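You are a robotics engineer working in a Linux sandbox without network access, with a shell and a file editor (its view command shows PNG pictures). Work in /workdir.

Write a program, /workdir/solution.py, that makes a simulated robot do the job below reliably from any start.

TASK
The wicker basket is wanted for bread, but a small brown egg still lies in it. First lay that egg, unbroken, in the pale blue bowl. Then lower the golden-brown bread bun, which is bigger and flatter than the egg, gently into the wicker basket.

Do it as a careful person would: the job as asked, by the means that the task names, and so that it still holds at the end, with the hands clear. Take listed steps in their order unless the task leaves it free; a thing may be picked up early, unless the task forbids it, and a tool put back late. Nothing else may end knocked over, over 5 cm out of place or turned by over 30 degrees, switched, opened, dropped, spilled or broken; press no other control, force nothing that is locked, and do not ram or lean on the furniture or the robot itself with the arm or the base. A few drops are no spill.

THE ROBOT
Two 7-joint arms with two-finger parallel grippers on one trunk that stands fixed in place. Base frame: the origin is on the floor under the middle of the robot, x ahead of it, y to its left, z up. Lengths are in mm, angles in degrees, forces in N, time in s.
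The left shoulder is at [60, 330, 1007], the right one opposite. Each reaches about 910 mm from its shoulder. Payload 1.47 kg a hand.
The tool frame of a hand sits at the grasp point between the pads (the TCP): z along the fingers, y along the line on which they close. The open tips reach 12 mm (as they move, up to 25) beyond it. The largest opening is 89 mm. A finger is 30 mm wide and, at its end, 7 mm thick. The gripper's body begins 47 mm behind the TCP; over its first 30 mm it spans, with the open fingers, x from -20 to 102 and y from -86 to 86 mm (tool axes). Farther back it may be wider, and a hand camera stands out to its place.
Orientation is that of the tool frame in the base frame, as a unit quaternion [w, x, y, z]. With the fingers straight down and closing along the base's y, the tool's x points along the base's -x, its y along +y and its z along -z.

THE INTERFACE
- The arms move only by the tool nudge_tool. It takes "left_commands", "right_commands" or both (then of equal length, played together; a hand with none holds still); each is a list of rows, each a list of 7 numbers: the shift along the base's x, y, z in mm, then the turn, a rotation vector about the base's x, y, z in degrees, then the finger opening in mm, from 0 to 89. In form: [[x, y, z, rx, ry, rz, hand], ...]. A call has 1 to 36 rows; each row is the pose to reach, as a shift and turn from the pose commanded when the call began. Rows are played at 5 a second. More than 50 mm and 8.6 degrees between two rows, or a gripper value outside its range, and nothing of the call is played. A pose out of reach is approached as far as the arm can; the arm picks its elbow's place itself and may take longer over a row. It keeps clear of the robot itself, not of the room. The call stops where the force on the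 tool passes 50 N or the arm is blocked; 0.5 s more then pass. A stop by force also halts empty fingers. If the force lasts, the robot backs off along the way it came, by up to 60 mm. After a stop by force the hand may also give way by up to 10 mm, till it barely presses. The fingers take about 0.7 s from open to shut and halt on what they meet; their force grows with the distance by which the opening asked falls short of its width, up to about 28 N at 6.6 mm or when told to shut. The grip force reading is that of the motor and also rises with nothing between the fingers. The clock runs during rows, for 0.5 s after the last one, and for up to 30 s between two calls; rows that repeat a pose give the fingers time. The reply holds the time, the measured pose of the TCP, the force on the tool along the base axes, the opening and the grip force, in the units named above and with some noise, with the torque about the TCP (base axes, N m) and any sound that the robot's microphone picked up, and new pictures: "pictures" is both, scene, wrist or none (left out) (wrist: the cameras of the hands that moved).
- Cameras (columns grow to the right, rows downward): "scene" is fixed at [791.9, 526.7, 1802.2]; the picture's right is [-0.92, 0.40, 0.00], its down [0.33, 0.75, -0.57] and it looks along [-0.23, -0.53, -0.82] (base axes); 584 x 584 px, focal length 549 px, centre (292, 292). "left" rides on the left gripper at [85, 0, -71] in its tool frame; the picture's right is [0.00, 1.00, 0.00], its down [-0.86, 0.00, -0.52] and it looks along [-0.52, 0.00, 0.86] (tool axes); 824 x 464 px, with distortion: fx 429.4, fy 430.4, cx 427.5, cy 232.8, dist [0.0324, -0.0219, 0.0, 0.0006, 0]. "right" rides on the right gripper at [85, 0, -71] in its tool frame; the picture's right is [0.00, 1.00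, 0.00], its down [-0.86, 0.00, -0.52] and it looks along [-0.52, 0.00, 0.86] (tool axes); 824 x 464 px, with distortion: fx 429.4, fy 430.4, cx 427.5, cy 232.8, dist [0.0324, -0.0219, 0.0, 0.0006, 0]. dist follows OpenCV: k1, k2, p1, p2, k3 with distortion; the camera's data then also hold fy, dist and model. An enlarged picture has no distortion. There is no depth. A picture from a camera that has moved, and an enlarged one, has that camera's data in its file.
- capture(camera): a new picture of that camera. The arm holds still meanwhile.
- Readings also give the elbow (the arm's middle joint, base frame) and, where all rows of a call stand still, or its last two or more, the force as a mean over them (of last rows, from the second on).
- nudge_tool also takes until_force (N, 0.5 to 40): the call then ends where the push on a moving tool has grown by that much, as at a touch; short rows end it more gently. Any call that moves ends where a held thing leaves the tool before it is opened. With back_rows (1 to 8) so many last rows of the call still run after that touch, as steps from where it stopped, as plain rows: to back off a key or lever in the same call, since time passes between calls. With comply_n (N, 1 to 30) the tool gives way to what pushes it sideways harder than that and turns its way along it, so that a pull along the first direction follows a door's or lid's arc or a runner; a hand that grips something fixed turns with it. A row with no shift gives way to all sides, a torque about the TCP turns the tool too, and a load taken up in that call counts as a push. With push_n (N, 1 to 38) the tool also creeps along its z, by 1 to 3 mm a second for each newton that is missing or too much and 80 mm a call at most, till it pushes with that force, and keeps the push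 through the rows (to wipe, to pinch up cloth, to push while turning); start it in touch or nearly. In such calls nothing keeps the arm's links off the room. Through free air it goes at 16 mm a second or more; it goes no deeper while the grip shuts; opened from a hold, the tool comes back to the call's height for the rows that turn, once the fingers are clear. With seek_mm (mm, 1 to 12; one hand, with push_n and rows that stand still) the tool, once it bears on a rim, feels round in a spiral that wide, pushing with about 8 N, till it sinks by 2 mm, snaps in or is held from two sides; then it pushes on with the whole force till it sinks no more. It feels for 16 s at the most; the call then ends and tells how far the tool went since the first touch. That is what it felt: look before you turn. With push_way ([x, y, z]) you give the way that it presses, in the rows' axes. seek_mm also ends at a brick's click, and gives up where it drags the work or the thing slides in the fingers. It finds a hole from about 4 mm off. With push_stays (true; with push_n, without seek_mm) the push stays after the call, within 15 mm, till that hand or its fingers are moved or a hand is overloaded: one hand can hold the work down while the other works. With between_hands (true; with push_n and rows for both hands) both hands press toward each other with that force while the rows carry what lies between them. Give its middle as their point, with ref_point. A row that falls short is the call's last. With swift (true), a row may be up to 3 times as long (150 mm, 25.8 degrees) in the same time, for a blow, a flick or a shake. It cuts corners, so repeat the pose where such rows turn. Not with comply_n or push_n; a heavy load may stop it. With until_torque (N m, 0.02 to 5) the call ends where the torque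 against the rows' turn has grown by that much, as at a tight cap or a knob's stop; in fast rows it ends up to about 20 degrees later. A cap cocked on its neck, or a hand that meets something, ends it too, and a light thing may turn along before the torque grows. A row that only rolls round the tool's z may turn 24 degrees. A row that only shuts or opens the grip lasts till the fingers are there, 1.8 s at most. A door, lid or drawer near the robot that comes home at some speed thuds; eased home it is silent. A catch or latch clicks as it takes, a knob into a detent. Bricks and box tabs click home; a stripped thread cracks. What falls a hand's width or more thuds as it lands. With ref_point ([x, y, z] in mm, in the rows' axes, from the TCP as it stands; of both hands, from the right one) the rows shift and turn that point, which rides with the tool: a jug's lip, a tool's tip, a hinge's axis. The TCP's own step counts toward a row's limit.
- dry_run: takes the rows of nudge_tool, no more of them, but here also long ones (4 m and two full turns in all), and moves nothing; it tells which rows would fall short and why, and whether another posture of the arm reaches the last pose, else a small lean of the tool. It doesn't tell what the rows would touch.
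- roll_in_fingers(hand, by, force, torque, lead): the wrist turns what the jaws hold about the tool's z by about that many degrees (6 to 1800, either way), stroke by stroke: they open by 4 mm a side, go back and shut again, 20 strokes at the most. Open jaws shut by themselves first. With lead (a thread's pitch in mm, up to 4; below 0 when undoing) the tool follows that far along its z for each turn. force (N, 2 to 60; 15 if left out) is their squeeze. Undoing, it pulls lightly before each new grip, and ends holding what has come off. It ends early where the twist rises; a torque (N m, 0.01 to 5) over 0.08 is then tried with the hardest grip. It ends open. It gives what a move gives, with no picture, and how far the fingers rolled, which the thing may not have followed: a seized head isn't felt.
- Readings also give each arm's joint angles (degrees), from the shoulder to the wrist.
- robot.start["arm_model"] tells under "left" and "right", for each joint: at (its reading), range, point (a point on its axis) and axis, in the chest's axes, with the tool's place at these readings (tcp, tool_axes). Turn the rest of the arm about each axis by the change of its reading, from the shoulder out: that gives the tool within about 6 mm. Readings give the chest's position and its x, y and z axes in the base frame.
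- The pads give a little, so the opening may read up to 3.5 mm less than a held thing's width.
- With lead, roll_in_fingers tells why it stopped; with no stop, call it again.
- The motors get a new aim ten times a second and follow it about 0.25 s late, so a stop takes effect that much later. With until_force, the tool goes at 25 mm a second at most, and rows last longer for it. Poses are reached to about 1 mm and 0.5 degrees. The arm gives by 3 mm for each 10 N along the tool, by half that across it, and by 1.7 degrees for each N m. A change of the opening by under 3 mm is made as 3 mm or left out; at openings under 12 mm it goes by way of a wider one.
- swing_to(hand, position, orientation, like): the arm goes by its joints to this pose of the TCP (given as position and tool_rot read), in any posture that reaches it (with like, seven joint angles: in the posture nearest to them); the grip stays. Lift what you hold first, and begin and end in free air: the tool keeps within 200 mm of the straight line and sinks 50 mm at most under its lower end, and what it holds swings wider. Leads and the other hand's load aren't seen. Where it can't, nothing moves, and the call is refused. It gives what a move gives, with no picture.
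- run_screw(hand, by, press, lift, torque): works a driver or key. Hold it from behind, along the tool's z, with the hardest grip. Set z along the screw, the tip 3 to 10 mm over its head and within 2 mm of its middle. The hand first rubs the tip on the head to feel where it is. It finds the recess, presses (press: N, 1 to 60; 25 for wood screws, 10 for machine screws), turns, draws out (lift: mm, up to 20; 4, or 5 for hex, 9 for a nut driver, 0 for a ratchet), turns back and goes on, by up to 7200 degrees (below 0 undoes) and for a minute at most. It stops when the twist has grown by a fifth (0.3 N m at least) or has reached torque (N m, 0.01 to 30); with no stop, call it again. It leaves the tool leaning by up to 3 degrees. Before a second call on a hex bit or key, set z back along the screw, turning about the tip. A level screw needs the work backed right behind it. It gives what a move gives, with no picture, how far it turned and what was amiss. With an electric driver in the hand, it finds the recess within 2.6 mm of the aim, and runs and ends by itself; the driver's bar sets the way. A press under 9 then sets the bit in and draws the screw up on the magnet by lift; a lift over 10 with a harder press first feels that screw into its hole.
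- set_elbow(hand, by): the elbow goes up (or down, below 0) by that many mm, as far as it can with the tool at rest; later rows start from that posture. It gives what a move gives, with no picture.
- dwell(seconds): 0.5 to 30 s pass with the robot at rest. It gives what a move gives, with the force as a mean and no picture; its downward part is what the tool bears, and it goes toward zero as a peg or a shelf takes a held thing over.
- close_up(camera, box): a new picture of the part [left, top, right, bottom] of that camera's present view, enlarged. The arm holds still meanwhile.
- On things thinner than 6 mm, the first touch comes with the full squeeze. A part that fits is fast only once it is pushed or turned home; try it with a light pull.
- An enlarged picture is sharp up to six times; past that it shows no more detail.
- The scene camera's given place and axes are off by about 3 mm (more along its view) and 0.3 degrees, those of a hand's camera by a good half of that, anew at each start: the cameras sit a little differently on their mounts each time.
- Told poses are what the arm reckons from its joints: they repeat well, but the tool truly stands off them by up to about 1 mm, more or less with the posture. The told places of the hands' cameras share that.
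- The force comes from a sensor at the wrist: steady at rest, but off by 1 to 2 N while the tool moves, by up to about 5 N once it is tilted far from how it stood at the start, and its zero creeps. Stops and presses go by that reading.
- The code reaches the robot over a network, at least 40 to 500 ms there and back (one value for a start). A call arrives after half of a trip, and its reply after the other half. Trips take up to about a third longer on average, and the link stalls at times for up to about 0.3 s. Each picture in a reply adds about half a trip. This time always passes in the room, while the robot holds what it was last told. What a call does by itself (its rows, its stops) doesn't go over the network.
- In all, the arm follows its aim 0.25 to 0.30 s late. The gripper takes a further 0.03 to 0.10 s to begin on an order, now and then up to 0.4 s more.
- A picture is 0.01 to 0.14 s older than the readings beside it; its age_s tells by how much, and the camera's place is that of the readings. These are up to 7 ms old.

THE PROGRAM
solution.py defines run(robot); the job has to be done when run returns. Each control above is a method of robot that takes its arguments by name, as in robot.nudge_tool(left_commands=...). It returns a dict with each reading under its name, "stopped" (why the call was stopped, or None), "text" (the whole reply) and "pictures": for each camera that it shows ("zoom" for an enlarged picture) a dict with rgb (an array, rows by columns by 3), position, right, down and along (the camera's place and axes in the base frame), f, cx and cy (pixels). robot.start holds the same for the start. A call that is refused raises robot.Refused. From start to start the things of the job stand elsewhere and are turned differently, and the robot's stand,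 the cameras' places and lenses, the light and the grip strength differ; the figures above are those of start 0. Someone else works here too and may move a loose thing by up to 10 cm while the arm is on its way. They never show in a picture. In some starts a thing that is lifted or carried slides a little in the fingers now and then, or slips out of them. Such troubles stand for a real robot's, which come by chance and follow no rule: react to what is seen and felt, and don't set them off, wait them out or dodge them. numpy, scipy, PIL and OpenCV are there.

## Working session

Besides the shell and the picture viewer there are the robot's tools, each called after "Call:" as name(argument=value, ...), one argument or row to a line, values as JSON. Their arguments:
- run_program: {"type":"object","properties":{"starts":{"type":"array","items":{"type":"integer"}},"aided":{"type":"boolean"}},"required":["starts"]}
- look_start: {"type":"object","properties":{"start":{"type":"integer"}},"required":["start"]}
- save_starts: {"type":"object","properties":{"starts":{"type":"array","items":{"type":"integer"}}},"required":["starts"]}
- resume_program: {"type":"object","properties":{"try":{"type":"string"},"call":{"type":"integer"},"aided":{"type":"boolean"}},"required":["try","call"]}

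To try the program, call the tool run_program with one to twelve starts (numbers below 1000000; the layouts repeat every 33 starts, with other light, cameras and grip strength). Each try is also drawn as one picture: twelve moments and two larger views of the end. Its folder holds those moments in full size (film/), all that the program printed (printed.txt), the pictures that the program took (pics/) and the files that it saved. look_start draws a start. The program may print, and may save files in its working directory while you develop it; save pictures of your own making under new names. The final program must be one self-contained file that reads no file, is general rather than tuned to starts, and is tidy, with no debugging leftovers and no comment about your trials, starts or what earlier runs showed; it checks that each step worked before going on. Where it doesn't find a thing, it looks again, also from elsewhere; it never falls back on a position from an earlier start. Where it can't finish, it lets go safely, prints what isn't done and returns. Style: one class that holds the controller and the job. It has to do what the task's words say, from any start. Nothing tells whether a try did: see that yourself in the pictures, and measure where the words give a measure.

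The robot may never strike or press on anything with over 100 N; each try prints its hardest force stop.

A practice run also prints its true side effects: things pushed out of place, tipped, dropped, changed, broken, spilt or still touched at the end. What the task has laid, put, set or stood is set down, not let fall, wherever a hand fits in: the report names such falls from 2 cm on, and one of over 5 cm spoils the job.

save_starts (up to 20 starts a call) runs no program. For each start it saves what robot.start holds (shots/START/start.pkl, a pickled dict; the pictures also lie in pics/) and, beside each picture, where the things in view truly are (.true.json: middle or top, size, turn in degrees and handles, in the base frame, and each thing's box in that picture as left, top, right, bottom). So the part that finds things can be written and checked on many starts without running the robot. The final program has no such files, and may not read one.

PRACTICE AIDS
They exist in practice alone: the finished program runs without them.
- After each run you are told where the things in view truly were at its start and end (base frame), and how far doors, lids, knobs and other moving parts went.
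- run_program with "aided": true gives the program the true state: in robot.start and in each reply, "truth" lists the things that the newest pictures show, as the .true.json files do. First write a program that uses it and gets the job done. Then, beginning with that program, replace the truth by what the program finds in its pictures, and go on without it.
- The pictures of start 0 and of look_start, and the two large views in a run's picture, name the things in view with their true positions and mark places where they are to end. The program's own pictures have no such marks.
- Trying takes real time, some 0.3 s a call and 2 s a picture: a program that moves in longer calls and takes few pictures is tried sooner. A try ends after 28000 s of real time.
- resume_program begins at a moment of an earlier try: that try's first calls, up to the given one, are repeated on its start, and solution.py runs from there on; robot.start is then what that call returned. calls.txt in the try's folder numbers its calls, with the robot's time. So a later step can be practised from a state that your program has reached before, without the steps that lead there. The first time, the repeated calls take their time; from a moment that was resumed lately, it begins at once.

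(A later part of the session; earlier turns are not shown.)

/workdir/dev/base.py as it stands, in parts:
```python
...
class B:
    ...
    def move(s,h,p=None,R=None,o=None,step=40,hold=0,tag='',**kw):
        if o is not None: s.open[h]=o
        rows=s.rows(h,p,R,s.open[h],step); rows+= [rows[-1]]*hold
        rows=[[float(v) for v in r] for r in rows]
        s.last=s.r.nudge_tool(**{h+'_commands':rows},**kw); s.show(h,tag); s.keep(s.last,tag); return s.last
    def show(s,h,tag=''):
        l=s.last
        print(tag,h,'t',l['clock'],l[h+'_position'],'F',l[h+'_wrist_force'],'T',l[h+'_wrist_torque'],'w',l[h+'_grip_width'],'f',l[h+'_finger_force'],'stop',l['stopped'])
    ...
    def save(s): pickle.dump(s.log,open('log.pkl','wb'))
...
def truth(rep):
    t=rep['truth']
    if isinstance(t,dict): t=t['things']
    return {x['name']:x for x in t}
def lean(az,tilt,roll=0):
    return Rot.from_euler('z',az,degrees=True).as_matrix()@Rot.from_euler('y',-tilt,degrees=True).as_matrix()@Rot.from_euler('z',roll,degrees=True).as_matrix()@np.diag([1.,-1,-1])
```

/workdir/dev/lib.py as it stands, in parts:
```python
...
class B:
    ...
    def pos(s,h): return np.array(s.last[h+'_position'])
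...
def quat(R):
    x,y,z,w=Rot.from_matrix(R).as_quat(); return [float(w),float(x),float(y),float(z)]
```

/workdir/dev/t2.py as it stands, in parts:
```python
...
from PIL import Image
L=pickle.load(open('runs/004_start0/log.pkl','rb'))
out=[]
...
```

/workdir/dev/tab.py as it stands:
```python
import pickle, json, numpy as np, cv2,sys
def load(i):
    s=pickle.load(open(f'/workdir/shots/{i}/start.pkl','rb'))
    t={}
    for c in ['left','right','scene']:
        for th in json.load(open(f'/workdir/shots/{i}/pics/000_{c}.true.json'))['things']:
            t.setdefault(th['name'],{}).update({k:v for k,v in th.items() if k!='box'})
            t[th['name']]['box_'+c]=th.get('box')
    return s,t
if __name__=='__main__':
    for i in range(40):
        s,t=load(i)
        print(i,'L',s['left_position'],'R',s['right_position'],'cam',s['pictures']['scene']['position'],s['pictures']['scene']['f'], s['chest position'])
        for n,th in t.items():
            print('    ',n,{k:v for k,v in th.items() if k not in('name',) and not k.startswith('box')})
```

View /workdir/dev/a.png

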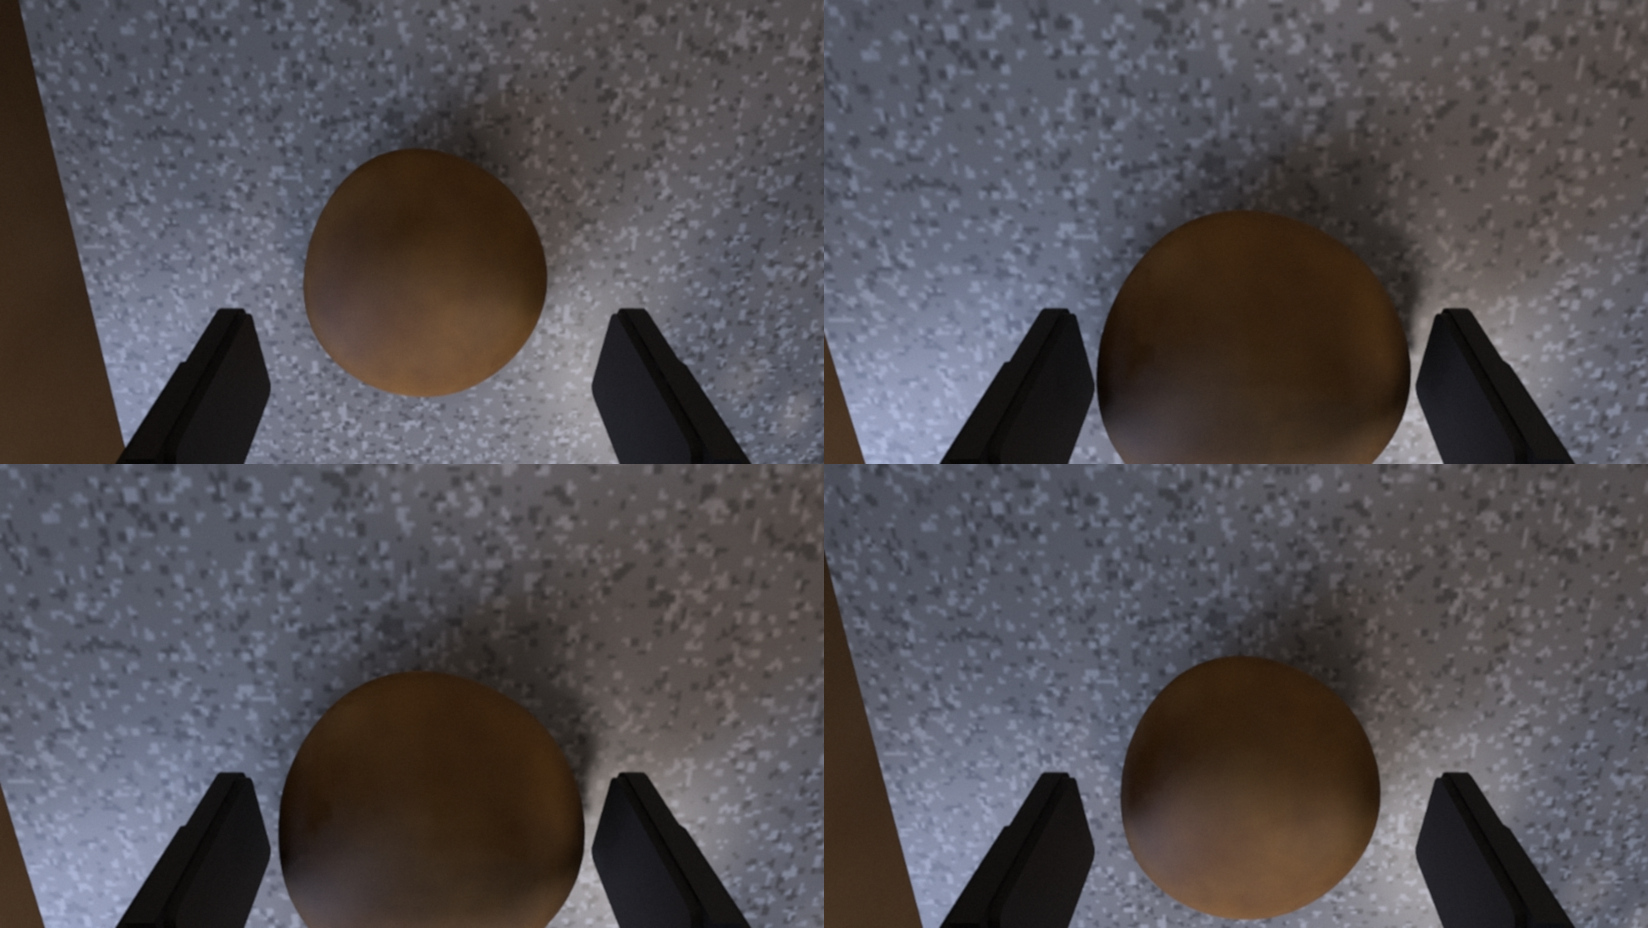

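```bash
cd /workdir; cat >> dev/base.py <<'E'
def mf(b,h,t=1.0):
    r=b.r.dwell(seconds=t); b.last=r; return np.array(r[h+'_mean force'])
E
cat dev/base.py dev/kin.py > dev/lib.py; cat dev/lib.py > solution.py; cat >> solution.py <<'E'
def run(robot):
    b=B(robot); T=truth(robot.start)
    b.last=robot.swing_to(hand='left',position=[520,330,1200],orientation=quat(lean(0,15))); b.show('left','park'); print(b.last['left_joint angles'])
    c=np.array(T['bun']['centre']); R=lean(0,15)
    b.move('left',c-150*R[:,2],R,o=89); print(b.last['left_joint angles'])
    b.move('left',c-40*R[:,2],R,o=89,pictures='wrist',tag='pre')
    b.move('left',c+[0,0,6],R,step=10,pictures='wrist',tag='at')
    for o in np.arange(80,40,-3.2):
        r=b.move('left',o=o,hold=1,tag=f'o{o:.1f}')
        f=r['left_finger_force']; m=mf(b,'left'); print('   mean',m,b.last['left_finger_force'],b.last['left_grip_width'])
        r=b.move('left',c+[0,0,14],step=4,hold=3,tag='   lift',pictures='wrist'); t=truth(r)['bun']; k=np.array(t['corners'])
        print('   mean',mf(b,'left'),t['centre'],t['top_z'],np.linalg.norm(k[0]-k[2]).round(),np.linalg.norm(k[1]-k[3]).round())
        b.move('left',c+[0,0,6],step=4,hold=1,tag='   down')
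        if f>5.0: break
    r=b.move('left',o=89,hold=5,pictures='wrist',tag='open'); print(truth(r)['bun'])
    b.move('left',c-150*R[:,2],R,o=89,pictures='wrist',tag='after')
    b.move('left',[520,330,1200])
    b.save()
E
```

```text
(no output)
```

Call:
run_program(
  starts=[0],
  aided=true,
)

```text
start 0: the program ran to its end; ended at 107 s after 72 calls; force stops 0; side effects: none; picture: runs/006_start0/film.png
truly, at the start (base frame, mm): egg middle [661.0, 46.0, 935.0], turned -86.0 degrees; blue bowl middle [706.0, -309.0, 935.0], turned 153.0 degrees; bun middle [788.0, 275.0, 928.0]; wicker basket middle [668.0, 20.0, 960.0], turned 180.0 degrees
truly, at the end (base frame, mm): egg middle [661.0, 46.0, 935.0], turned -86.0 degrees; blue bowl middle [706.0, -309.0, 935.0], turned 153.0 degrees; bun middle [788.0, 274.0, 927.0]; wicker basket middle [668.0, 20.0, 960.0], turned 180.0 degrees
] w 54.0 f 1.8 stop None
   mean [0.01 0.56 2.71] 2.0 54.0
   lift left t 70.5 [787.5, 274.5, 940.5] F [-0.2, 0.1, -0.7] T [0.0, -0.04, 0.0] w 53.6 f 1.9 stop None
   mean [-0.2   0.01 -0.59] [787.0, 274.0, 930.0] 951.0 80.0 83.0
   down left t 73.2 [787.8, 274.1, 935.7] F [0.3, -0.1, 2.0] T [0.02, -0.03, 0.0] w 53.6 f 1.7 stop None
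o51.2 left t 74.4 [788.1, 275.6, 935.8] F [-0.6, 0.9, 3.7] T [0.06, 0.01, 0.02] w 50.8 f 3.0 stop None
   mean [-0.56  0.94  3.76] 2.7 50.8
   lift left t 77.5 [787.7, 273.7, 939.8] F [-0.5, 0.2, -0.4] T [-0.03, -0.08, 0.0] w 50.4 f 1.6 stop None
   mean [-0.53  0.18 -0.35] [788.0, 273.0, 929.0] 950.0 78.0 83.0
   down left t 80.2 [788.4, 274.5, 936.0] F [-0.3, -0.5, 2.2] T [0.01, -0.1, -0.01] w 50.4 f 1.7 stop None
o48.0 left t 81.4 [788.4, 275.3, 936.1] F [-0.6, 0.1, 3.3] T [0.02, -0.03, 0.01] w 48.4 f 3.1 stop None
   mean [-0.65  0.02  3.27] 3.0 48.4
   lift left t 84.5 [788.1, 274.7, 939.7] F [-0.8, 0.3, -0.8] T [-0.03, -0.13, 0.0] w 48.0 f 1.9 stop None
   mean [-0.83  0.16 -0.73] [788.0, 274.0, 929.0] 951.0 83.0 79.0
   down left t 87.2 [787.7, 274.7, 936.2] F [0.5, -0.3, 2.9] T [0.03, -0.11, -0.02] w 48.0 f 2.5 stop None
o44.8 left t 88.3 [787.6, 274.9, 936.7] F [-0.6, 0.3, 3.5] T [0.01, -0.03, -0.01] w 44.4 f 3.5 stop None
   mean [-0.57  0.32  3.54] 3.1 44.4
   lift left t 91.4 [788.0, 275.2, 939.6] F [-0.1, -0.2, -0.7] T [0.02, -0.03, 0.02] w 43.6 f 1.9 stop None
   mean [-0.08  0.02 -0.55] [788.0, 275.0, 929.0] 951.0 82.0 79.0
   down left t 94.2 [788.2, 274.7, 936.8] F [-1.1, -0.3, 2.8] T [0.06, -0.04, 0.03] w 44.0 f 2.2 stop None
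o41.6 left t 95.5 [788.3, 274.9, 937.0] F [-1.4, -0.4, 3.0] T [0.1, -0.02, 0.04] w 42.0 f 3.5 stop None
   mean [-1.37 -0.26  3.06] 2.6 42.0
   lift left t 98.6 [788.2, 275.2, 939.0] F [-0.6, 0.1, -0.5] T [-0.01, -0.1, 0.01] w 41.6 f 2.2 stop None
   mean [-0.64  0.08 -0.41] [788.0, 275.0, 929.0] 951.0 78.0 83.0
   down left t 101.4 [787.9, 275.1, 937.0] F [-0.7, 0.1, 2.8] T [0.02, 0.0, 0.01] w 42.0 f 2.5 stop None
open left t 103.5 [787.6, 274.6, 934.0] F [-0.1, 0.3, -0.1] T [-0.04, -0.02, 0.0] w 88.4 f 0.0 stop None
{'name': 'bun', 'centre': [788.0, 274.0, 927.0], 'corners': [[817.0, 249.0, 927.0], [825.0, 294.0, 930.0], [759.0, 302.0, 925.0], [756.0, 248.0, 923.0]], 'top_z': 948.0}
after left t 105.1 [748.8, 275.9, 1073.4] F [-0.4, 0.0, 0.4] T [0.01, -0.04, 0.02] w 88.4 f 0.1 stop None
 left t 107.1 [520.4, 329.4, 1198.5] F [0.4, 0.2, -0.8] T [-0.02, 0.02, 0.01] w 88.4 f 0.0 stop None
```

```bash
cd /workdir; d=$(ls -d runs/*/ | tail -1); grep -v '^\(left_\|right_\|chest\|clock\)' $d/printed.txt | cut -c1-300 | head -40
```

```text
park left t 3.5 [520.3, 330.4, 1200.3] F [-0.4, 0.1, -0.2] T [-0.01, -0.08, 0.0] w 88.8 f 0.0 stop None
[-30.7, -13.3, 25.2, 95.4, 7.3, 81.9, -5.4]
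 left t 6.2 [749.3, 275.7, 1074.3] F [-0.2, 0.3, -0.3] T [-0.04, -0.04, -0.01] w 88.8 f 0.1 stop None
[-10.2, 37.4, 28.1, 54.7, -20.1, 76.5, 12.7]
pre left t 8.1 [777.4, 273.8, 965.6] F [-0.3, 0.4, 0.3] T [-0.05, -0.02, -0.01] w 88.8 f 0.0 stop None
at left t 9.5 [788.0, 275.4, 935.3] F [-0.6, 0.2, -0.1] T [-0.02, -0.1, 0.0] w 88.8 f 0.0 stop None
o80.0 left t 11.5 [788.2, 275.7, 933.6] F [-0.5, 0.3, 0.1] T [-0.04, -0.08, -0.01] w 80.0 f 0.2 stop None
   mean [-0.51  0.33  0.09] 0.1 80.0
   lift left t 14.8 [787.3, 274.8, 941.4] F [-0.4, 0.6, 0.0] T [-0.07, -0.06, -0.01] w 80.0 f 0.1 stop None
   mean [-0.39  0.47 -0.07] [788.0, 275.0, 928.0] 948.0 79.0 84.0
   down left t 17.5 [788.6, 275.0, 934.4] F [-0.3, 0.1, -0.2] T [0.0, -0.05, 0.0] w 80.0 f 0.0 stop None
o76.8 left t 18.5 [788.6, 275.0, 934.5] F [-0.3, 0.3, -0.2] T [-0.02, -0.05, 0.0] w 76.8 f 0.0 stop None
   mean [-0.35  0.17 -0.16] 0.2 76.8
   lift left t 21.6 [788.0, 274.9, 941.7] F [-0.1, 0.2, -0.1] T [-0.02, -0.02, 0.0] w 76.8 f 0.1 stop None
   mean [-0.06  0.32 -0.11] [788.0, 274.0, 928.0] 948.0 79.0 83.0
   down left t 24.3 [788.2, 274.7, 934.5] F [0.0, 0.7, -0.2] T [-0.05, -0.02, -0.02] w 76.8 f 0.1 stop None
o73.6 left t 25.3 [788.2, 274.7, 934.6] F [-0.1, 0.7, -0.1] T [-0.05, -0.01, -0.02] w 74.0 f 0.6 stop None
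   mean [-0.07  0.64 -0.13] 0.5 74.0
   lift left t 28.4 [787.6, 274.8, 941.3] F [-0.2, 0.3, -0.9] T [-0.04, -0.06, 0.0] w 74.0 f 0.6 stop None
   mean [-0.26  0.3  -0.83] [788.0, 274.0, 929.0] 949.0 82.0 79.0
   down left t 31.1 [788.1, 275.7, 934.7] F [-0.1, -0.3, -0.1] T [0.0, -0.03, 0.0] w 74.0 f 0.2 stop None
o70.4 left t 32.3 [788.0, 275.6, 934.8] F [0.0, -0.2, -0.1] T [0.01, -0.01, 0.01] w 69.2 f 1.0 stop None
   mean [-0.15 -0.23 -0.12] 0.1 69.2
   lift left t 35.4 [787.6, 275.1, 941.4] F [-0.3, 0.2, -0.4] T [-0.03, -0.05, -0.01] w 69.2 f 0.4 stop None
   mean [-0.41  0.2  -0.37] [787.0, 274.0, 930.0] 950.0 82.0 79.0
   down left t 38.1 [788.6, 275.2, 934.5] F [-0.6, 0.1, 0.5] T [-0.03, -0.06, 0.0] w 69.2 f 1.1 stop None
o67.2 left t 39.2 [788.5, 275.1, 934.6] F [-0.4, 0.0, 0.3] T [-0.02, -0.04, 0.0] w 66.4 f 0.2 stop None
   mean [-0.53  0.1   0.24] 1.0 66.4
   lift left t 42.4 [788.1, 274.2, 941.2] F [-0.3, 0.0, -0.4] T [0.01, -0.04, 0.0] w 66.4 f 0.2 stop None
   mean [-0.35 -0.01 -0.31] [787.0, 274.0, 930.0] 950.0 82.0 79.0
   down left t 45.1 [787.8, 275.5, 934.7] F [-0.2, -0.2, 0.6] T [0.01, -0.02, 0.01] w 66.4 f 0.8 stop None
o64.0 left t 46.2 [787.8, 275.4, 934.9] F [-0.3, 0.0, 0.3] T [-0.02, -0.04, 0.0] w 62.8 f 1.2 stop None
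   mean [-0.26 -0.11  0.25] 1.4 62.8
   lift left t 49.3 [787.8, 275.5, 941.2] F [-0.4, -0.2, -1.0] T [0.04, -0.09, 0.02] w 62.8 f 0.5 stop None
   mean [-0.33 -0.27 -0.94] [787.0, 275.0, 930.0] 950.0 78.0 83.0
   down left t 52.1 [788.7, 274.1, 935.0] F [-0.5, 0.1, 0.6] T [0.02, -0.07, 0.02] w 62.8 f 0.9 stop None
o60.8 left t 53.2 [788.6, 274.1, 935.1] F [-0.5, 0.0, 0.3] T [0.02, -0.07, 0.02] w 60.4 f 1.7 stop None
   mean [-0.41  0.05  0.34] 0.9 60.4
   lift left t 56.3 [787.5, 275.7, 941.2] F [-0.3, 0.1, -0.5] T [0.0, -0.04, 0.0] w 60.4 f 0.5 stop None
   mean [-0.32  0.01 -0.57] [787.0, 275.0, 930.0] 950.0 79.0 83.0
```

```bash
cd /workdir; cat > dev/sheet.py <<'E'
import sys,pickle,cv2,numpy as np
from PIL import Image
def sheet(ims,cols,scale=1,out='/workdir/dev/a.png'):
    ims=[cv2.resize(i,None,fx=scale,fy=scale,interpolation=cv2.INTER_AREA) for i in ims]
    h=max(i.shape[0] for i in ims); w=max(i.shape[1] for i in ims)
    rows=(len(ims)+cols-1)//cols; S=np.zeros((rows*h,cols*w,3),'u1')
    for k,i in enumerate(ims): S[k//cols*h:k//cols*h+i.shape[0],k%cols*w:k%cols*w+i.shape[1]]=i
    Image.fromarray(S).save(out)
if __name__=='__main__':
    L=pickle.load(open(sys.argv[1]+'/log.pkl','rb')); ims=[]
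    for t,r in L:
        for c,p in r['pictures'].items():
            if len(sys.argv)>4 and c not in sys.argv[4]: continue
            i=p['rgb'].copy(); cv2.putText(i,f"{t} {r.get(c+'_grip_width','')}",(5,30),0,1,(255,255,0),2); ims.append(i)
    sheet(ims,int(sys.argv[2]),float(sys.argv[3]))
E
python3 dev/sheet.py runs/006_start0 4 0.5
```

```text
(no output)
```

View /workdir/dev/a.png

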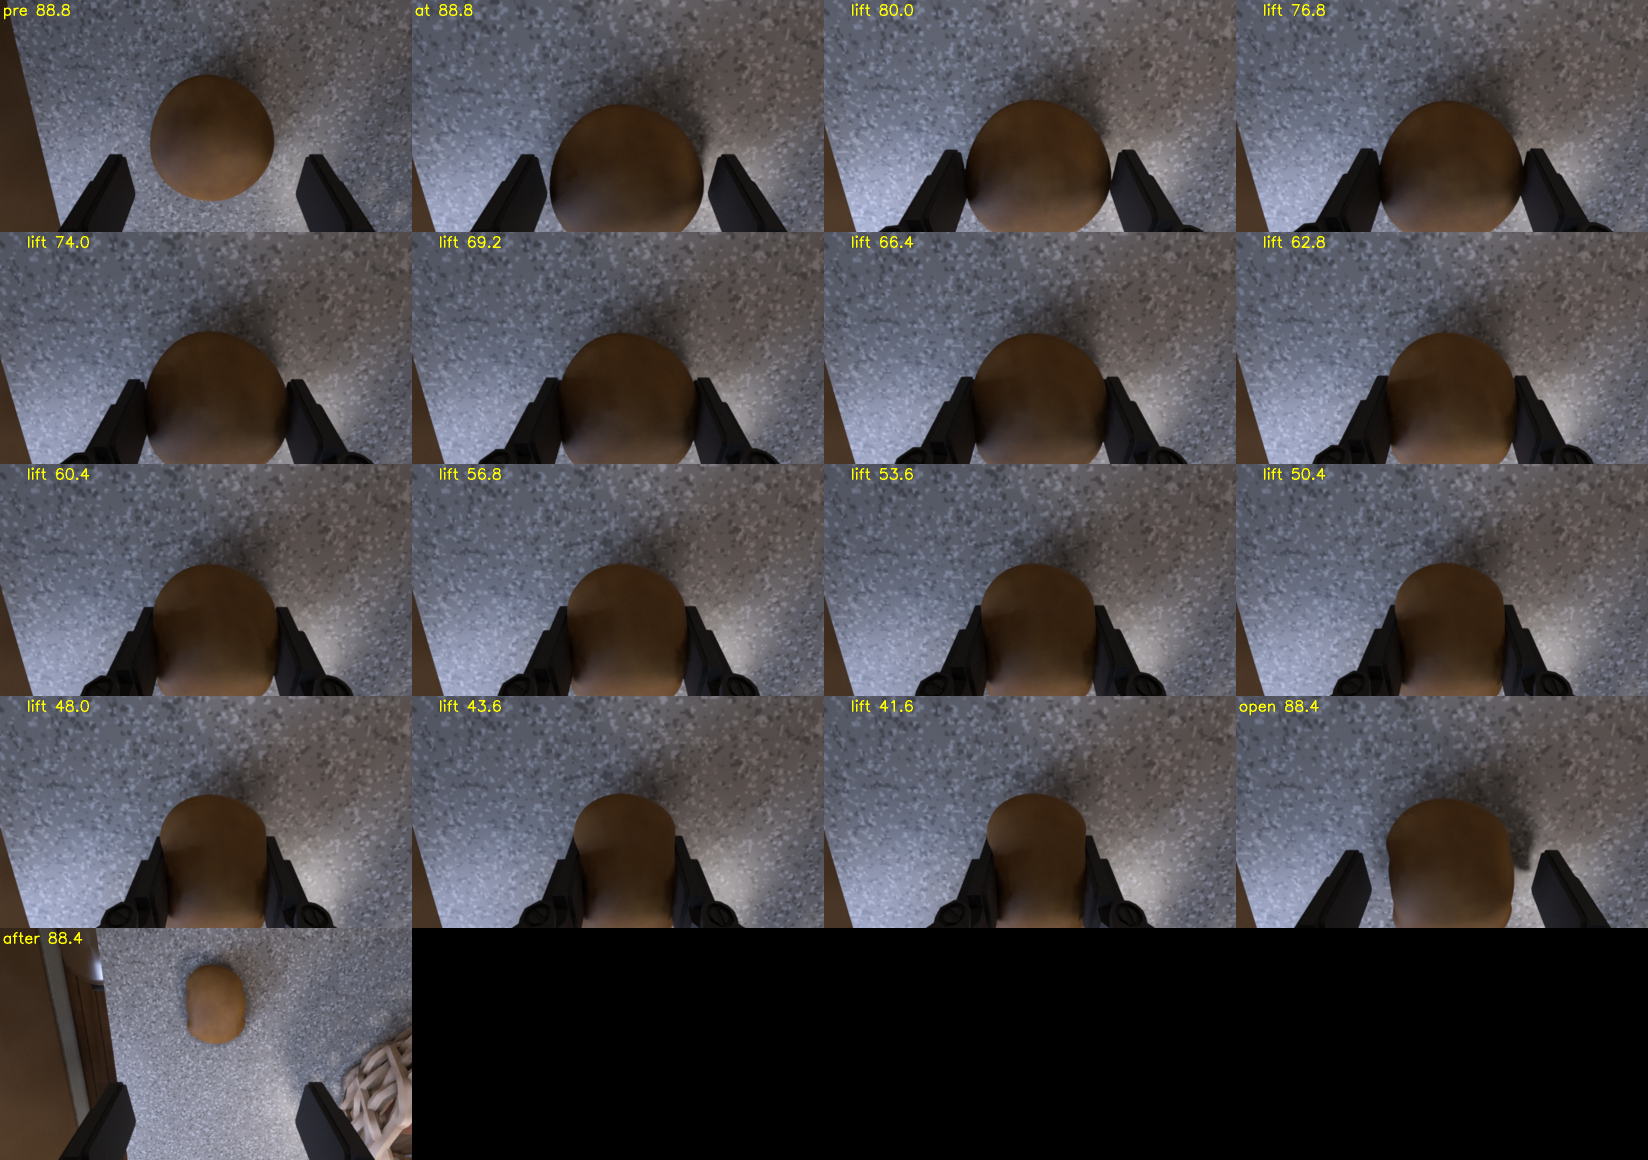

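```bash
cd /workdir; cat dev/lib.py > solution.py; cat >> solution.py <<'E'
def run(robot):
    b=B(robot); T=truth(robot.start); h='left'
    b.last=robot.swing_to(hand=h,position=[520,200,1200],orientation=quat(lean(0,0)))
    def bask():
        t=truth(robot.capture(camera='scene'))['wicker basket']; return np.array(t['centre']),t
    b.show=lambda *a:None
    b.move(h,o=0,hold=3)
    c,_=bask()
    for az in (205,255):
        u=np.array([np.cos(np.radians(az)),np.sin(np.radians(az)),0]); R=lean(az-180,0)
        def at(r,z): return np.r_[(c+u*r)[:2],z+24.4]
        b.move(h,at(50,1060),R,hold=2)
        for r in ((96,102,108,114,120) if az==205 else (102,110)):
            b.move(h,at(r-16,1022),R,hold=2); f0=mf(b,h,.5)
            b.move(h,at(r-16,990),R,step=1,until_force=2); c2,t=bask()
            print(az,'rim outer edge at r',r,'tip z',round(b.pos(h)[2]-24.4,1),b.last['stopped'],np.round(b.last[h+'_wrist_force']-f0,1),c2,t['tilt'])
            b.move(h,b.pos(h)*[1,1,0]+[0,0,1050]); c=c2
        b.move(h,at(50,1022),R,hold=2)
        b.move(h,at(50,925),R,hold=2)
        b.move(h,at(50,905),R,step=1,until_force=2); print('floor',b.pos(h)[2]-24.4,b.last['stopped'],b.last[h+'_wrist_force'])
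        for z in (918,930,945,965,985,1002):
            b.move(h,at(50,z),R,hold=2); f0=mf(b,h,.5)
            b.move(h,at(60,z),R,hold=2)
            b.move(h,at(95,z),R,step=1,until_force=0.7); f=mf(b,h,.5)-f0; c2,t=bask()
            print(az,'z',z,'r',round((b.pos(h)-c2)@u+16,1),b.last['stopped'],f.round(2),c2,t['yaw'],t['tilt'],round((b.pos(h)-c)@u+16,1))
            c=c2; b.move(h,at(50,z),R)
        b.move(h,at(50,1060),R,hold=2)
E
```

```text
(no output)
```

Call:
run_program(
  starts=[0],
  aided=true,
)

```text
start 0: the program crashed; ended at 107 s after 79 calls; force stops 0; side effects: none; picture: runs/007_start0/film.png
truly, at the start (base frame, mm): egg middle [661.0, 46.0, 935.0], turned -86.0 degrees; blue bowl middle [706.0, -309.0, 935.0], turned 153.0 degrees; bun middle [788.0, 275.0, 928.0]; wicker basket middle [668.0, 20.0, 960.0], turned 180.0 degrees
truly, at the end (base frame, mm): egg middle [660.0, 46.0, 935.0], turned -86.0 degrees; blue bowl middle [706.0, -309.0, 935.0], turned 153.0 degrees; bun middle [788.0, 275.0, 928.0]; wicker basket middle [667.0, 20.0, 960.0], turned 180.0 degrees
truly, parts that move: sink unit cupboard door turns from 0 (shut) to 94 (open) degrees: 0 at the start, 0 to 0 on the way, 0 at the end
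205 rim outer edge at r 96 tip z 990.6 None [-0.2  0.   0. ] [668.  20. 960.] 0
205 rim outer edge at r 102 tip z 989.8 None [-0.6  0.2 -0.4] [668.  20. 960.] 0
205 rim outer edge at r 108 tip z 1009.8 stopped in row 16 (left hand): the force on the tool changed by as much as was asked; the commanded pose now lies on the row's line, as far along as the tool got [-0.1 -0.2  0.1] [668.  20. 960.] 0
205 rim outer edge at r 114 tip z 1010.8 stopped in row 15 (left hand): the force on the tool changed by as much as was asked; the commanded pose now lies on the row's line, as far along as the tool got [-0.2  0.1  0.2] [668.  20. 960.] 0
205 rim outer edge at r 120 tip z 1011.0 stopped in row 16 (left hand): the force on the tool changed by as much as was asked; the commanded pose now lies on the row's line, as far along as the tool got [-0.2  0.4  0.4] [668.  20. 960.] 0
floor 916.1 stopped in row 13 (left hand): the force on the tool changed by as much as was asked; the commanded pose now lies on the row's line, as far along as the tool got [-0.6, -0.3, 0.3]
205 z 918 r 77.3 None [ 0.22  0.37 -0.24] [668.  20. 960.] 180.0 0 77.3
205 z 930 r 78.9 None [-0.02 -0.06 -0.07] [668.  20. 960.] 180.0 0 78.9
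205 z 945 r 91.3 None [ 0.    0.34 -0.54] [667.  20. 960.] 180.0 0 92.2
205 z 965 r 81.9 None [ 0.09  0.4  -0.26] [667.  20. 960.] 180.0 0 81.9
205 z 985 r 80.1 None [-0.11  0.17  0.19] [667.  20. 960.] 180.0 0 80.1
205 z 1002 r 84.4 None [ 0.37 -0.03 -0.58] [667.  20. 960.] 180.0 0 84.4
Traceback (most recent call last):
  File "solution.py", line 82, in run
    b.move(h,at(r-16,990),R,step=1,until_force=2); c2,t=bask()
    ~~~~~~^^^^^^^^^^^^^^^^^^^^^^^^^^^^^^^^^^^^^^^
  File "solution.py", line 22, in move
    s.last=s.r.nudge_tool(**{h+'_commands':rows},**kw); s.show(h,tag); s.keep(s.last,tag); return s.last
           ~~~~~~~~~~~~~~^^^^^^^^^^^^^^^^^^^^^^^^^^^^^
Refused: the rows must be a list of 1 to 36 entries
```

```bash
cd /workdir; cat dev/lib.py > solution.py; cat >> solution.py <<'E'
def run(robot):
    b=B(robot); T=truth(robot.start); h='left'
    b.last=robot.swing_to(hand=h,position=[520,200,1200],orientation=quat(lean(0,0)))
    def bask():
        t=truth(robot.capture(camera='scene'))['wicker basket']; return np.array(t['centre']),t
    b.show=lambda *a:None
    b.move(h,o=0,hold=3)
    c,_=bask()
    for az in (205,255):
        u=np.array([np.cos(np.radians(az)),np.sin(np.radians(az)),0]); R=lean(az-180,0)
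        def at(r,z): return np.r_[(c+u*r)[:2],z+24.4]
        b.move(h,at(50,1060),R,hold=2)
        for z,r in ((918,90),(930,100),(945,105),(965,110),(985,112),(1002,112)):
            b.move(h,at(55,z),R,hold=2); f0=mf(b,h,.5)
            r_=b.move(h,at(r-16,z),R,step=2,until_force=8); f=mf(b,h,.5)-f0; c2,t=bask()
            print(az,'z',z,'r',round((b.pos(h)-c2)@u+16,1),bool(r_['stopped']),np.round(r_[h+'_wrist_force']-f0,1),f.round(2),c2,t['yaw'],t['tilt'],round((b.pos(h)-c)@u+16,1))
            c=c2; b.move(h,at(55,z),R)
        b.move(h,at(50,1060),R,hold=2)
E
```

```text
(no output)
```

Call:
run_program(
  starts=[0],
  aided=true,
)

```text
start 0: the program ran to its end; ended at 102 s after 79 calls; force stops 0; side effects: basket was pushed out of place; picture: runs/008_start0/film.png
truly, at the start (base frame, mm): egg middle [661.0, 46.0, 935.0], turned -86.0 degrees; blue bowl middle [706.0, -309.0, 935.0], turned 153.0 degrees; bun middle [788.0, 275.0, 928.0]; wicker basket middle [668.0, 20.0, 960.0], turned 180.0 degrees
truly, at the end (base frame, mm): egg middle [623.0, 14.0, 935.0], turned -88.0 degrees; blue bowl middle [706.0, -309.0, 935.0], turned 153.0 degrees; bun middle [788.0, 275.0, 928.0]; wicker basket middle [627.0, -14.0, 960.0], turned 178.0 degrees
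truly, parts that move: sink unit cupboard door turns from 0 (shut) to 94 (open) degrees: 0 at the start, 0 to 0 on the way, 0 at the end
205 z 918 r 77.3 False [ 1.6  0.6 -0.4] [ 1.45  0.54 -0.32] [657.  15. 960.] 179.0 0 89.4
205 z 930 r 82.6 True [ 0.4 -0.1 -0.2] [ 0.44 -0.05 -0.23] [652.  13. 960.] 179.0 0 88.0
205 z 945 r 93.1 True [ 0.1 -0.4  0.2] [ 0.04 -0.44  0.01] [647.  11. 960.] 179.0 0 98.5
205 z 965 r 104.3 False [1.9 0.6 1.1] [1.95 0.26 1.08] [642.   9. 960.] 179.0 0 109.7
205 z 985 r 105.3 False [1.6 1.1 0.6] [1.53 0.91 0.59] [636.   6. 960.] 178.0 0 112.0
205 z 1002 r 108.3 False [1.7 0.6 1.2] [1.64 0.58 1.4 ] [633.   4. 960.] 177.0 0 111.9
255 z 918 r 76.8 False [0.8 1.  0.4] [0.78 0.65 0.15] [629.  -8. 960.] 178.0 0 89.4
255 z 930 r 82.7 True [0.1 1.  1.8] [0.19 1.16 2.5 ] [628. -11. 960.] 178.0 0 85.9
255 z 945 r 91.2 True [-0.4  0.8  1.9] [0.07 0.65 1.63] [627. -14. 960.] 178.0 0 94.3
255 z 965 r 83.6 False [ 0.  -0.4 -0.4] [ 0.12 -0.02 -0.38] [627. -14. 960.] 178.0 0 83.6
255 z 985 r 75.2 False [-0.1 -0.1 -0.4] [-0.14 -0.1  -0.28] [627. -14. 960.] 178.0 0 75.2
255 z 1002 r 77.6 False [ 0.1 -0.1  0.4] [ 0.06 -0.04  0.31] [627. -14. 960.] 178.0 0 77.6
```

```bash
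cd /workdir; cat > dev/plan0.py <<'E'
import sys; sys.path.insert(0,'/workdir/dev')
from tab import *; from lib import *
import itertools,time
from scipy import ndimage
def box(lo,hi,step=9):
    g=np.stack(np.meshgrid(*[np.linspace(a,b,int(np.ceil((b-a)/step))+1) for a,b in zip(lo,hi)],indexing='ij'),-1).reshape(-1,3)
    return g[(np.isclose(g,lo)|np.isclose(g,hi)).sum(1)>=2]
def tip(w): return np.sqrt(55**2-(w/2-9)**2)-30
def hand(w):
    t=tip(w); a=np.arcsin((w/2-9)/55)+np.radians(26.5)
    kn=np.array([35+56*np.sin(a),-91+56*np.cos(a)])
    line=np.vstack([np.linspace([w/2+14,t-42],kn,5),np.linspace(kn,[45,-90],5)])
    f=np.vstack([box([-16,w/2,t-40],[16,w/2+7,t]),box([-9,w/2+7,t-45],[9,w/2+13,t-9])]+[np.c_[np.full(len(line),x),line] for x in(-7,7)])
    an=np.linspace(0,2*np.pi,24,endpoint=False); body=[]
    for z in np.arange(-48,-231,-13):
        k=np.clip((-z-48)/100,0,1); e=0.4+0.4*k if z>-152 else 1
        c,s=np.sign(np.cos(an))*abs(np.cos(an))**e,np.sign(np.sin(an))*abs(np.sin(an))**e
        body.append(np.c_[c*np.where(c>0,28+10*k,21+17*k),s*(50-4*k if z>-152 else 42),np.full(24,z)])
    return np.vstack([f,f*[1,-1,1],*body,box([-56,-16,-120],[-32,16,-84]),box([73,-13,-100],[108,13,-68])])
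def field(poly):
    m=np.zeros((400,400),'u1'); cv2.fillPoly(m,[np.array(poly,'i4')],1)
    return ndimage.distance_transform_edt(1-m)-ndimage.distance_transform_edt(m)
BF=field([(0,0),(88,0),(105,25),(120,52),(122,101),(104,101),(104,75),(102,55),(91,35),(82,20),(76,4),(0,4)])
def sd(P,c): return BF[np.clip(P[...,2]-910+.5,0,399).astype(int),np.clip(np.hypot(P[...,0]-c[0],P[...,1]-c[1])+.5,0,399).astype(int)]
SH={'left':np.array([60,330,1007.]),'right':np.array([60,-330,1007.])}
def stretch(h,p,R):
    z=R[...,2]; d=SH[h]-(p-247*z); al=(d*z).sum(-1); return np.hypot(al,np.sqrt((d*d).sum(-1)-al**2)-76)
def best(h,c,bc,w0,w1,axis=None,depth=10):
    az=np.degrees(np.arctan2(*(c-SH[h])[1::-1]))
    C=[(a,t,r) for t in range(0,46,4) for a in (range(-60,61,15) if t else [0]) for r in range(-120,121,10)]
    C=np.array(C,float); R=Rot.from_euler('ZYZ',np.c_[az+C[:,0],-C[:,1],C[:,2]-C[:,0]],degrees=True).as_matrix()@np.diag([1.,-1,-1])
    p=c+R[:,:,2]*(depth-tip(w1)); ok=stretch(h,p,R)<640
    if axis is not None: ok&=abs(R[:,:,1]@axis)<np.sin(np.radians(12))
    ok&=abs(R[:,2,1])<np.sin(np.radians(14 if axis is not None else 8))
    if not ok.any(): return -99,None
    C,R,p=C[ok],R[ok],p[ok]; H=hand(w0); P=p[:,None]+H@R.transpose(0,2,1)
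    hi=H[:,2]<-25
    cl=np.min([sd(P[:,hi]+[0,0,d],bc).min(1) for d in (0,15,30,50,70)],0); k=np.argmax(cl-0.05*C[:,1])
    return round(cl[k],1),C[k].tolist(),round(sd(P[k,~hi],bc).min(),1)
if __name__=='__main__':
  for i in range(33):
    s,t=load(i); e=np.array(t['egg']['centre']); bc=np.array(t['wicker basket']['centre']); a=np.radians(t['egg']['yaw']+90); ax=np.array([np.cos(a),np.sin(a),0])
    g=np.r_[bc[:2],933]
    print(i,bc[:2],'egg R',round(np.hypot(*(e-SH['right'])[:2])),best('right',e,bc,56,43,ax),'| bun L',round(np.hypot(*(g-SH['left'])[:2])),best('left',g,bc,85,70),'R',best('right',g,bc,85,70)[0])
E
time python3 dev/plan0.py
```

```text
0 [668.  20.] egg R 709 (np.float64(17.7), [30.0, 16.0, -30.0], np.float64(3.0)) | bun L 682 (np.float64(16.0), [-60.0, 12.0, -60.0], np.float64(11.0)) R 16.0
1 [637. -80.] egg R 634 (np.float64(13.9), [30.0, 16.0, -30.0], np.float64(3.0)) | bun L 708 (np.float64(16.0), [-60.0, 12.0, -60.0], np.float64(11.0)) R 16.0
2 [ 700. -118.] egg R 674 (np.float64(13.6), [45.0, 16.0, -10.0], np.float64(3.0)) | bun L 781 (np.float64(13.0), [0.0, 20.0, 0.0], np.float64(9.0)) R 16.0
3 [ 750. -137.] egg R 715 (np.float64(15.8), [60.0, 16.0, 0.0], np.float64(3.0)) | bun L 833 (np.float64(-7.0), [-30.0, 40.0, -30.0], np.float64(5.0)) R 16.0
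4 [700.  80.] egg R 767 (np.float64(12.4), [15.0, 20.0, -30.0], np.float64(1.0)) | bun L 687 (np.float64(16.0), [-60.0, 12.0, -60.0], np.float64(11.0)) R 14.0
5 [644.  20.] egg R 688 (np.float64(14.9), [30.0, 16.0, -30.0], np.float64(3.0)) | bun L 661 (np.float64(16.0), [-60.0, 12.0, -60.0], np.float64(11.0)) R 16.0
6 [751. -30.] egg R 756 (np.float64(11.4), [15.0, 20.0, -30.0], np.float64(1.0)) | bun L 779 (np.float64(13.0), [0.0, 20.0, 0.0], np.float64(9.0)) R 14.0
7 [845.  20.] egg R 862 (np.float64(-9.0), [-15.0, 44.0, -30.0], np.float64(-3.0)) | bun L 844 (np.float64(-7.0), [0.0, 40.0, 0.0], np.float64(5.0)) R -9.0
8 [630. -30.] egg R 643 (np.float64(19.6), [30.0, 16.0, -30.0], np.float64(3.0)) | bun L 674 (np.float64(16.0), [-60.0, 12.0, -60.0], np.float64(11.0)) R 16.0
9 [662.  20.] egg R 704 (np.float64(16.8), [30.0, 16.0, -30.0], np.float64(3.0)) | bun L 677 (np.float64(16.0), [-60.0, 12.0, -60.0], np.float64(11.0)) R 16.0
10 [700. -97.] egg R 682 (np.float64(13.6), [45.0, 16.0, -10.0], np.float64(3.0)) | bun L 769 (np.float64(13.0), [-30.0, 20.0, -30.0], np.float64(9.0)) R 16.0
11 [617.  20.] egg R 668 (np.float64(13.9), [30.0, 12.0, -50.0], np.float64(5.0)) | bun L 637 (np.float64(16.0), [-60.0, 12.0, -60.0], np.float64(11.0)) R 16.0
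12 [ 700. -124.] egg R 672 (np.float64(13.6), [45.0, 16.0, -10.0], np.float64(3.0)) | bun L 785 (np.float64(7.0), [-30.0, 24.0, -30.0], np.float64(8.0)) R 16.0
13 [ 700. -114.] egg R 676 (np.float64(13.6), [45.0, 16.0, -10.0], np.float64(3.0)) | bun L 779 (np.float64(13.0), [0.0, 20.0, 0.0], np.float64(9.0)) R 16.0
14 [ 700. -173.] egg R 657 (np.float64(14.9), [60.0, 16.0, 0.0], np.float64(3.0)) | bun L 814 (np.float64(1.0), [0.0, 28.0, 0.0], np.float64(7.0)) R 16.0
15 [ 750. -164.] egg R 707 (np.float64(14.9), [60.0, 16.0, 0.0], np.float64(3.0)) | bun L 849 (np.float64(-7.0), [0.0, 40.0, 0.0], np.float64(5.0)) R 16.0
16 [700. -34.] egg R 708 (np.float64(14.9), [30.0, 16.0, -30.0], np.float64(3.0)) | bun L 736 (np.float64(16.0), [-30.0, 12.0, -30.0], np.float64(11.0)) R 16.0
17 [837. -30.] egg R 834 (np.float64(-8.0), [-15.0, 40.0, -30.0], np.float64(-2.0)) | bun L 856 (np.float64(-7.0), [0.0, 40.0, 0.0], np.float64(5.0)) R -7.0
18 [700. 128.] egg R 796 (np.float64(6.0), [0.0, 24.0, -30.0], np.float64(1.0)) | bun L 671 (np.float64(16.0), [-60.0, 12.0, -60.0], np.float64(11.0)) R 7.0
19 [816. -80.] egg R 796 (np.float64(6.0), [15.0, 24.0, -20.0], np.float64(-1.0)) | bun L 860 (np.float64(-9.0), [-15.0, 44.0, -20.0], np.float64(1.0)) R 7.0
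20 [801. -80.] egg R 782 (np.float64(6.0), [15.0, 24.0, -20.0], np.float64(-1.0)) | bun L 847 (np.float64(-7.0), [0.0, 40.0, 0.0], np.float64(5.0)) R 13.0
21 [ 750. -144.] egg R 713 (np.float64(14.9), [60.0, 16.0, 0.0], np.float64(3.0)) | bun L 837 (np.float64(-7.0), [0.0, 40.0, 0.0], np.float64(5.0)) R 16.0
22 [700. -40.] egg R 706 (np.float64(14.9), [30.0, 16.0, -30.0], np.float64(3.0)) | bun L 739 (np.float64(16.0), [-30.0, 12.0, -30.0], np.float64(11.0)) R 16.0
23 [700. -67.] egg R 694 (np.float64(14.9), [30.0, 16.0, -30.0], np.float64(3.0)) | bun L 753 (np.float64(14.0), [-30.0, 16.0, -30.0], np.float64(10.0)) R 16.0
24 [644.  20.] egg R 688 (np.float64(14.9), [30.0, 16.0, -30.0], np.float64(3.0)) | bun L 661 (np.float64(16.0), [-60.0, 12.0, -60.0], np.float64(11.0)) R 16.0
25 [768.  20.] egg R 794 (np.float64(9.0), [15.0, 24.0, -20.0], np.float64(-1.0)) | bun L 773 (np.float64(13.0), [0.0, 20.0, 0.0], np.float64(9.0)) R 7.0
26 [650. -30.] egg R 669 (np.float64(13.9), [30.0, 16.0, -30.0], np.float64(3.0)) | bun L 691 (np.float64(16.0), [-60.0, 12.0, -60.0], np.float64(11.0)) R 16.0
27 [ 700. -113.] egg R 676 (np.float64(13.6), [45.0, 16.0, -10.0], np.float64(3.0)) | bun L 778 (np.float64(13.0), [0.0, 20.0, 0.0], np.float64(9.0)) R 16.0
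28 [836.  20.] egg R 854 (np.float64(-8.0), [-15.0, 40.0, -30.0], np.float64(-2.0)) | bun L 836 (np.float64(-7.0), [-30.0, 40.0, -30.0], np.float64(5.0)) R -7.0
29 [745. -30.] egg R 750 (np.float64(14.9), [30.0, 16.0, -30.0], np.float64(3.0)) | bun L 774 (np.float64(13.0), [0.0, 20.0, 0.0], np.float64(9.0)) R 14.0
30 [750.   4.] egg R 770 (np.float64(11.4), [15.0, 20.0, -30.0], np.float64(1.0)) | bun L 763 (np.float64(14.0), [0.0, 16.0, 0.0], np.float64(10.0)) R 13.0
31 [651. -80.] egg R 648 (np.float64(22.6), [30.0, 16.0, -20.0], np.float64(6.0)) | bun L 719 (np.float64(16.0), [-30.0, 12.0, -30.0], np.float64(11.0)) R 16.0
32 [ 700. -196.] egg R 650 (np.float64(14.9), [60.0, 16.0, 0.0], np.float64(3.0)) | bun L 828 (np.float64(-7.0), [0.0, 32.0, 0.0], np.float64(6.0)) R 16.0
real	0m5.178s
user	0m4.312s
sys	0m0.516s
```

```bash
cd /workdir; cat dev/lib.py > solution.py; cat >> solution.py <<'E'
def run(robot):
    b=B(robot); T=truth(robot.start); h='right'
    def tr(n,cam='scene'): return truth(robot.capture(camera=cam)).get(n)
    b.last=robot.swing_to(hand='left',position=[340,370,1220],orientation=quat(lean(8,10)),like=[-8,-30,0,90,0,100,0]); print(b.last['left_joint angles'])
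    c=np.array(T['blue bowl']['centre']); R=lean(0,0)
    b.last=robot.swing_to(hand=h,position=[c[0]-50,c[1],1100],orientation=quat(R),like=[0,30,0,60,0,80,0]); print(b.last['right_joint angles'])
    sh=b.show; b.show=lambda *a:None
    b.move(h,o=0,hold=3)
    for r in (0,8,15,22,28,34):
        p=c+[-r,0,0]
        b.move(h,[p[0],p[1],975],R,hold=2); b.move(h,[p[0],p[1],(935 if r<16 else 945)+24.4],R,hold=2)
        x=b.move(h,[p[0],p[1],912+24.4],R,step=1,until_force=2.5); t=tr('blue bowl','right')
        print('bowl edge r',round(np.hypot(*(b.pos(h)-t['centre'])[:2])+16,1),'z',round(b.pos(h)[2]-24.4,1),x[h+'_wrist_force'],t['centre'],t['tilt'])
        b.move(h,[p[0],p[1],975],R)
    b.show=sh
    b.move(h,[c[0]-50,c[1],1080],R,o=58)
    e=np.array(T['egg']['centre']); az=32; R=Rot.from_euler('ZYZ',[az+30,-16,-60],degrees=True).as_matrix()@np.diag([1.,-1,-1])
    p=e+R[:,2]*(10-23.5); u=np.array([0,0,1.])-R[2,1]*R[:,1]; u/=np.linalg.norm(u)
    b.move(h,p+u*130,R,hold=1,pictures='wrist',tag='hover')
    b.move(h,p,R,step=10,hold=1,pictures='wrist',tag='at')
    for o in (49,46,43,40):
        b.move(h,o=o,hold=2,tag=f'o{o}')
    b.move(h,p+u*130,R,step=10,hold=1,pictures='wrist',tag='lift')
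    c=np.array(tr('blue bowl')['centre']); R=lean(0,10); g=np.r_[c[:2],945]+R[:,2]*(10-23.5)
    b.move(h,np.r_[g[:2],1075],R,step=20,hold=1,pictures='wrist',tag='over')
    b.move(h,g+[0,0,10],R,step=10,hold=1,pictures='wrist',tag='low')
    b.move(h,g-[0,0,15],R,step=.8,until_force=2,tag='touch'); print(tr('egg','right'))
    b.move(h,o=52,hold=3,tag='open',pictures='wrist'); print(tr('egg','right'))
    b.move(h,np.r_[g[:2],1075],R,step=20,hold=1,pictures='wrist',tag='over'); print(tr('egg','right'))
    # slide
    c=np.array(tr('wicker basket')['centre']); u=np.array([np.cos(.5),np.sin(.5),0]); R=lean(np.degrees(.5),20)
    def at(r,z): return np.r_[(c+u*r)[:2],z]
    b.move(h,at(-45,1075),R,o=89,hold=1,pictures='wrist',tag='in')
    b.move(h,at(-45,1000),R,step=10,hold=1,tag='in')
    for r in (-80,-110,-150):
        b.move(h,at(r,1000),R,step=5,hold=1,until_force=10,tag='pull'); t=tr('wicker basket'); print(t,(b.pos(h)-t['centre'])@u)
    b.move(h,at(-135,1000),R); b.move(h,at(-135,1075),R,hold=1); c=np.array(tr('wicker basket')['centre']); print(c)
    b.move(h,at(-160,1075),R,hold=1); b.move(h,at(-160,990),R,step=10,hold=1,pictures='both',tag='out')
    for r in (-120,-90,-55):
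        b.move(h,at(r,990),R,step=5,hold=1,until_force=10,tag='push'); t=tr('wicker basket'); print(t,(b.pos(h)-t['centre'])@u)
    b.move(h,at(-80,990),R); b.move(h,at(-80,1075),R)
    b.save()
E
```

```text
(no output)
```

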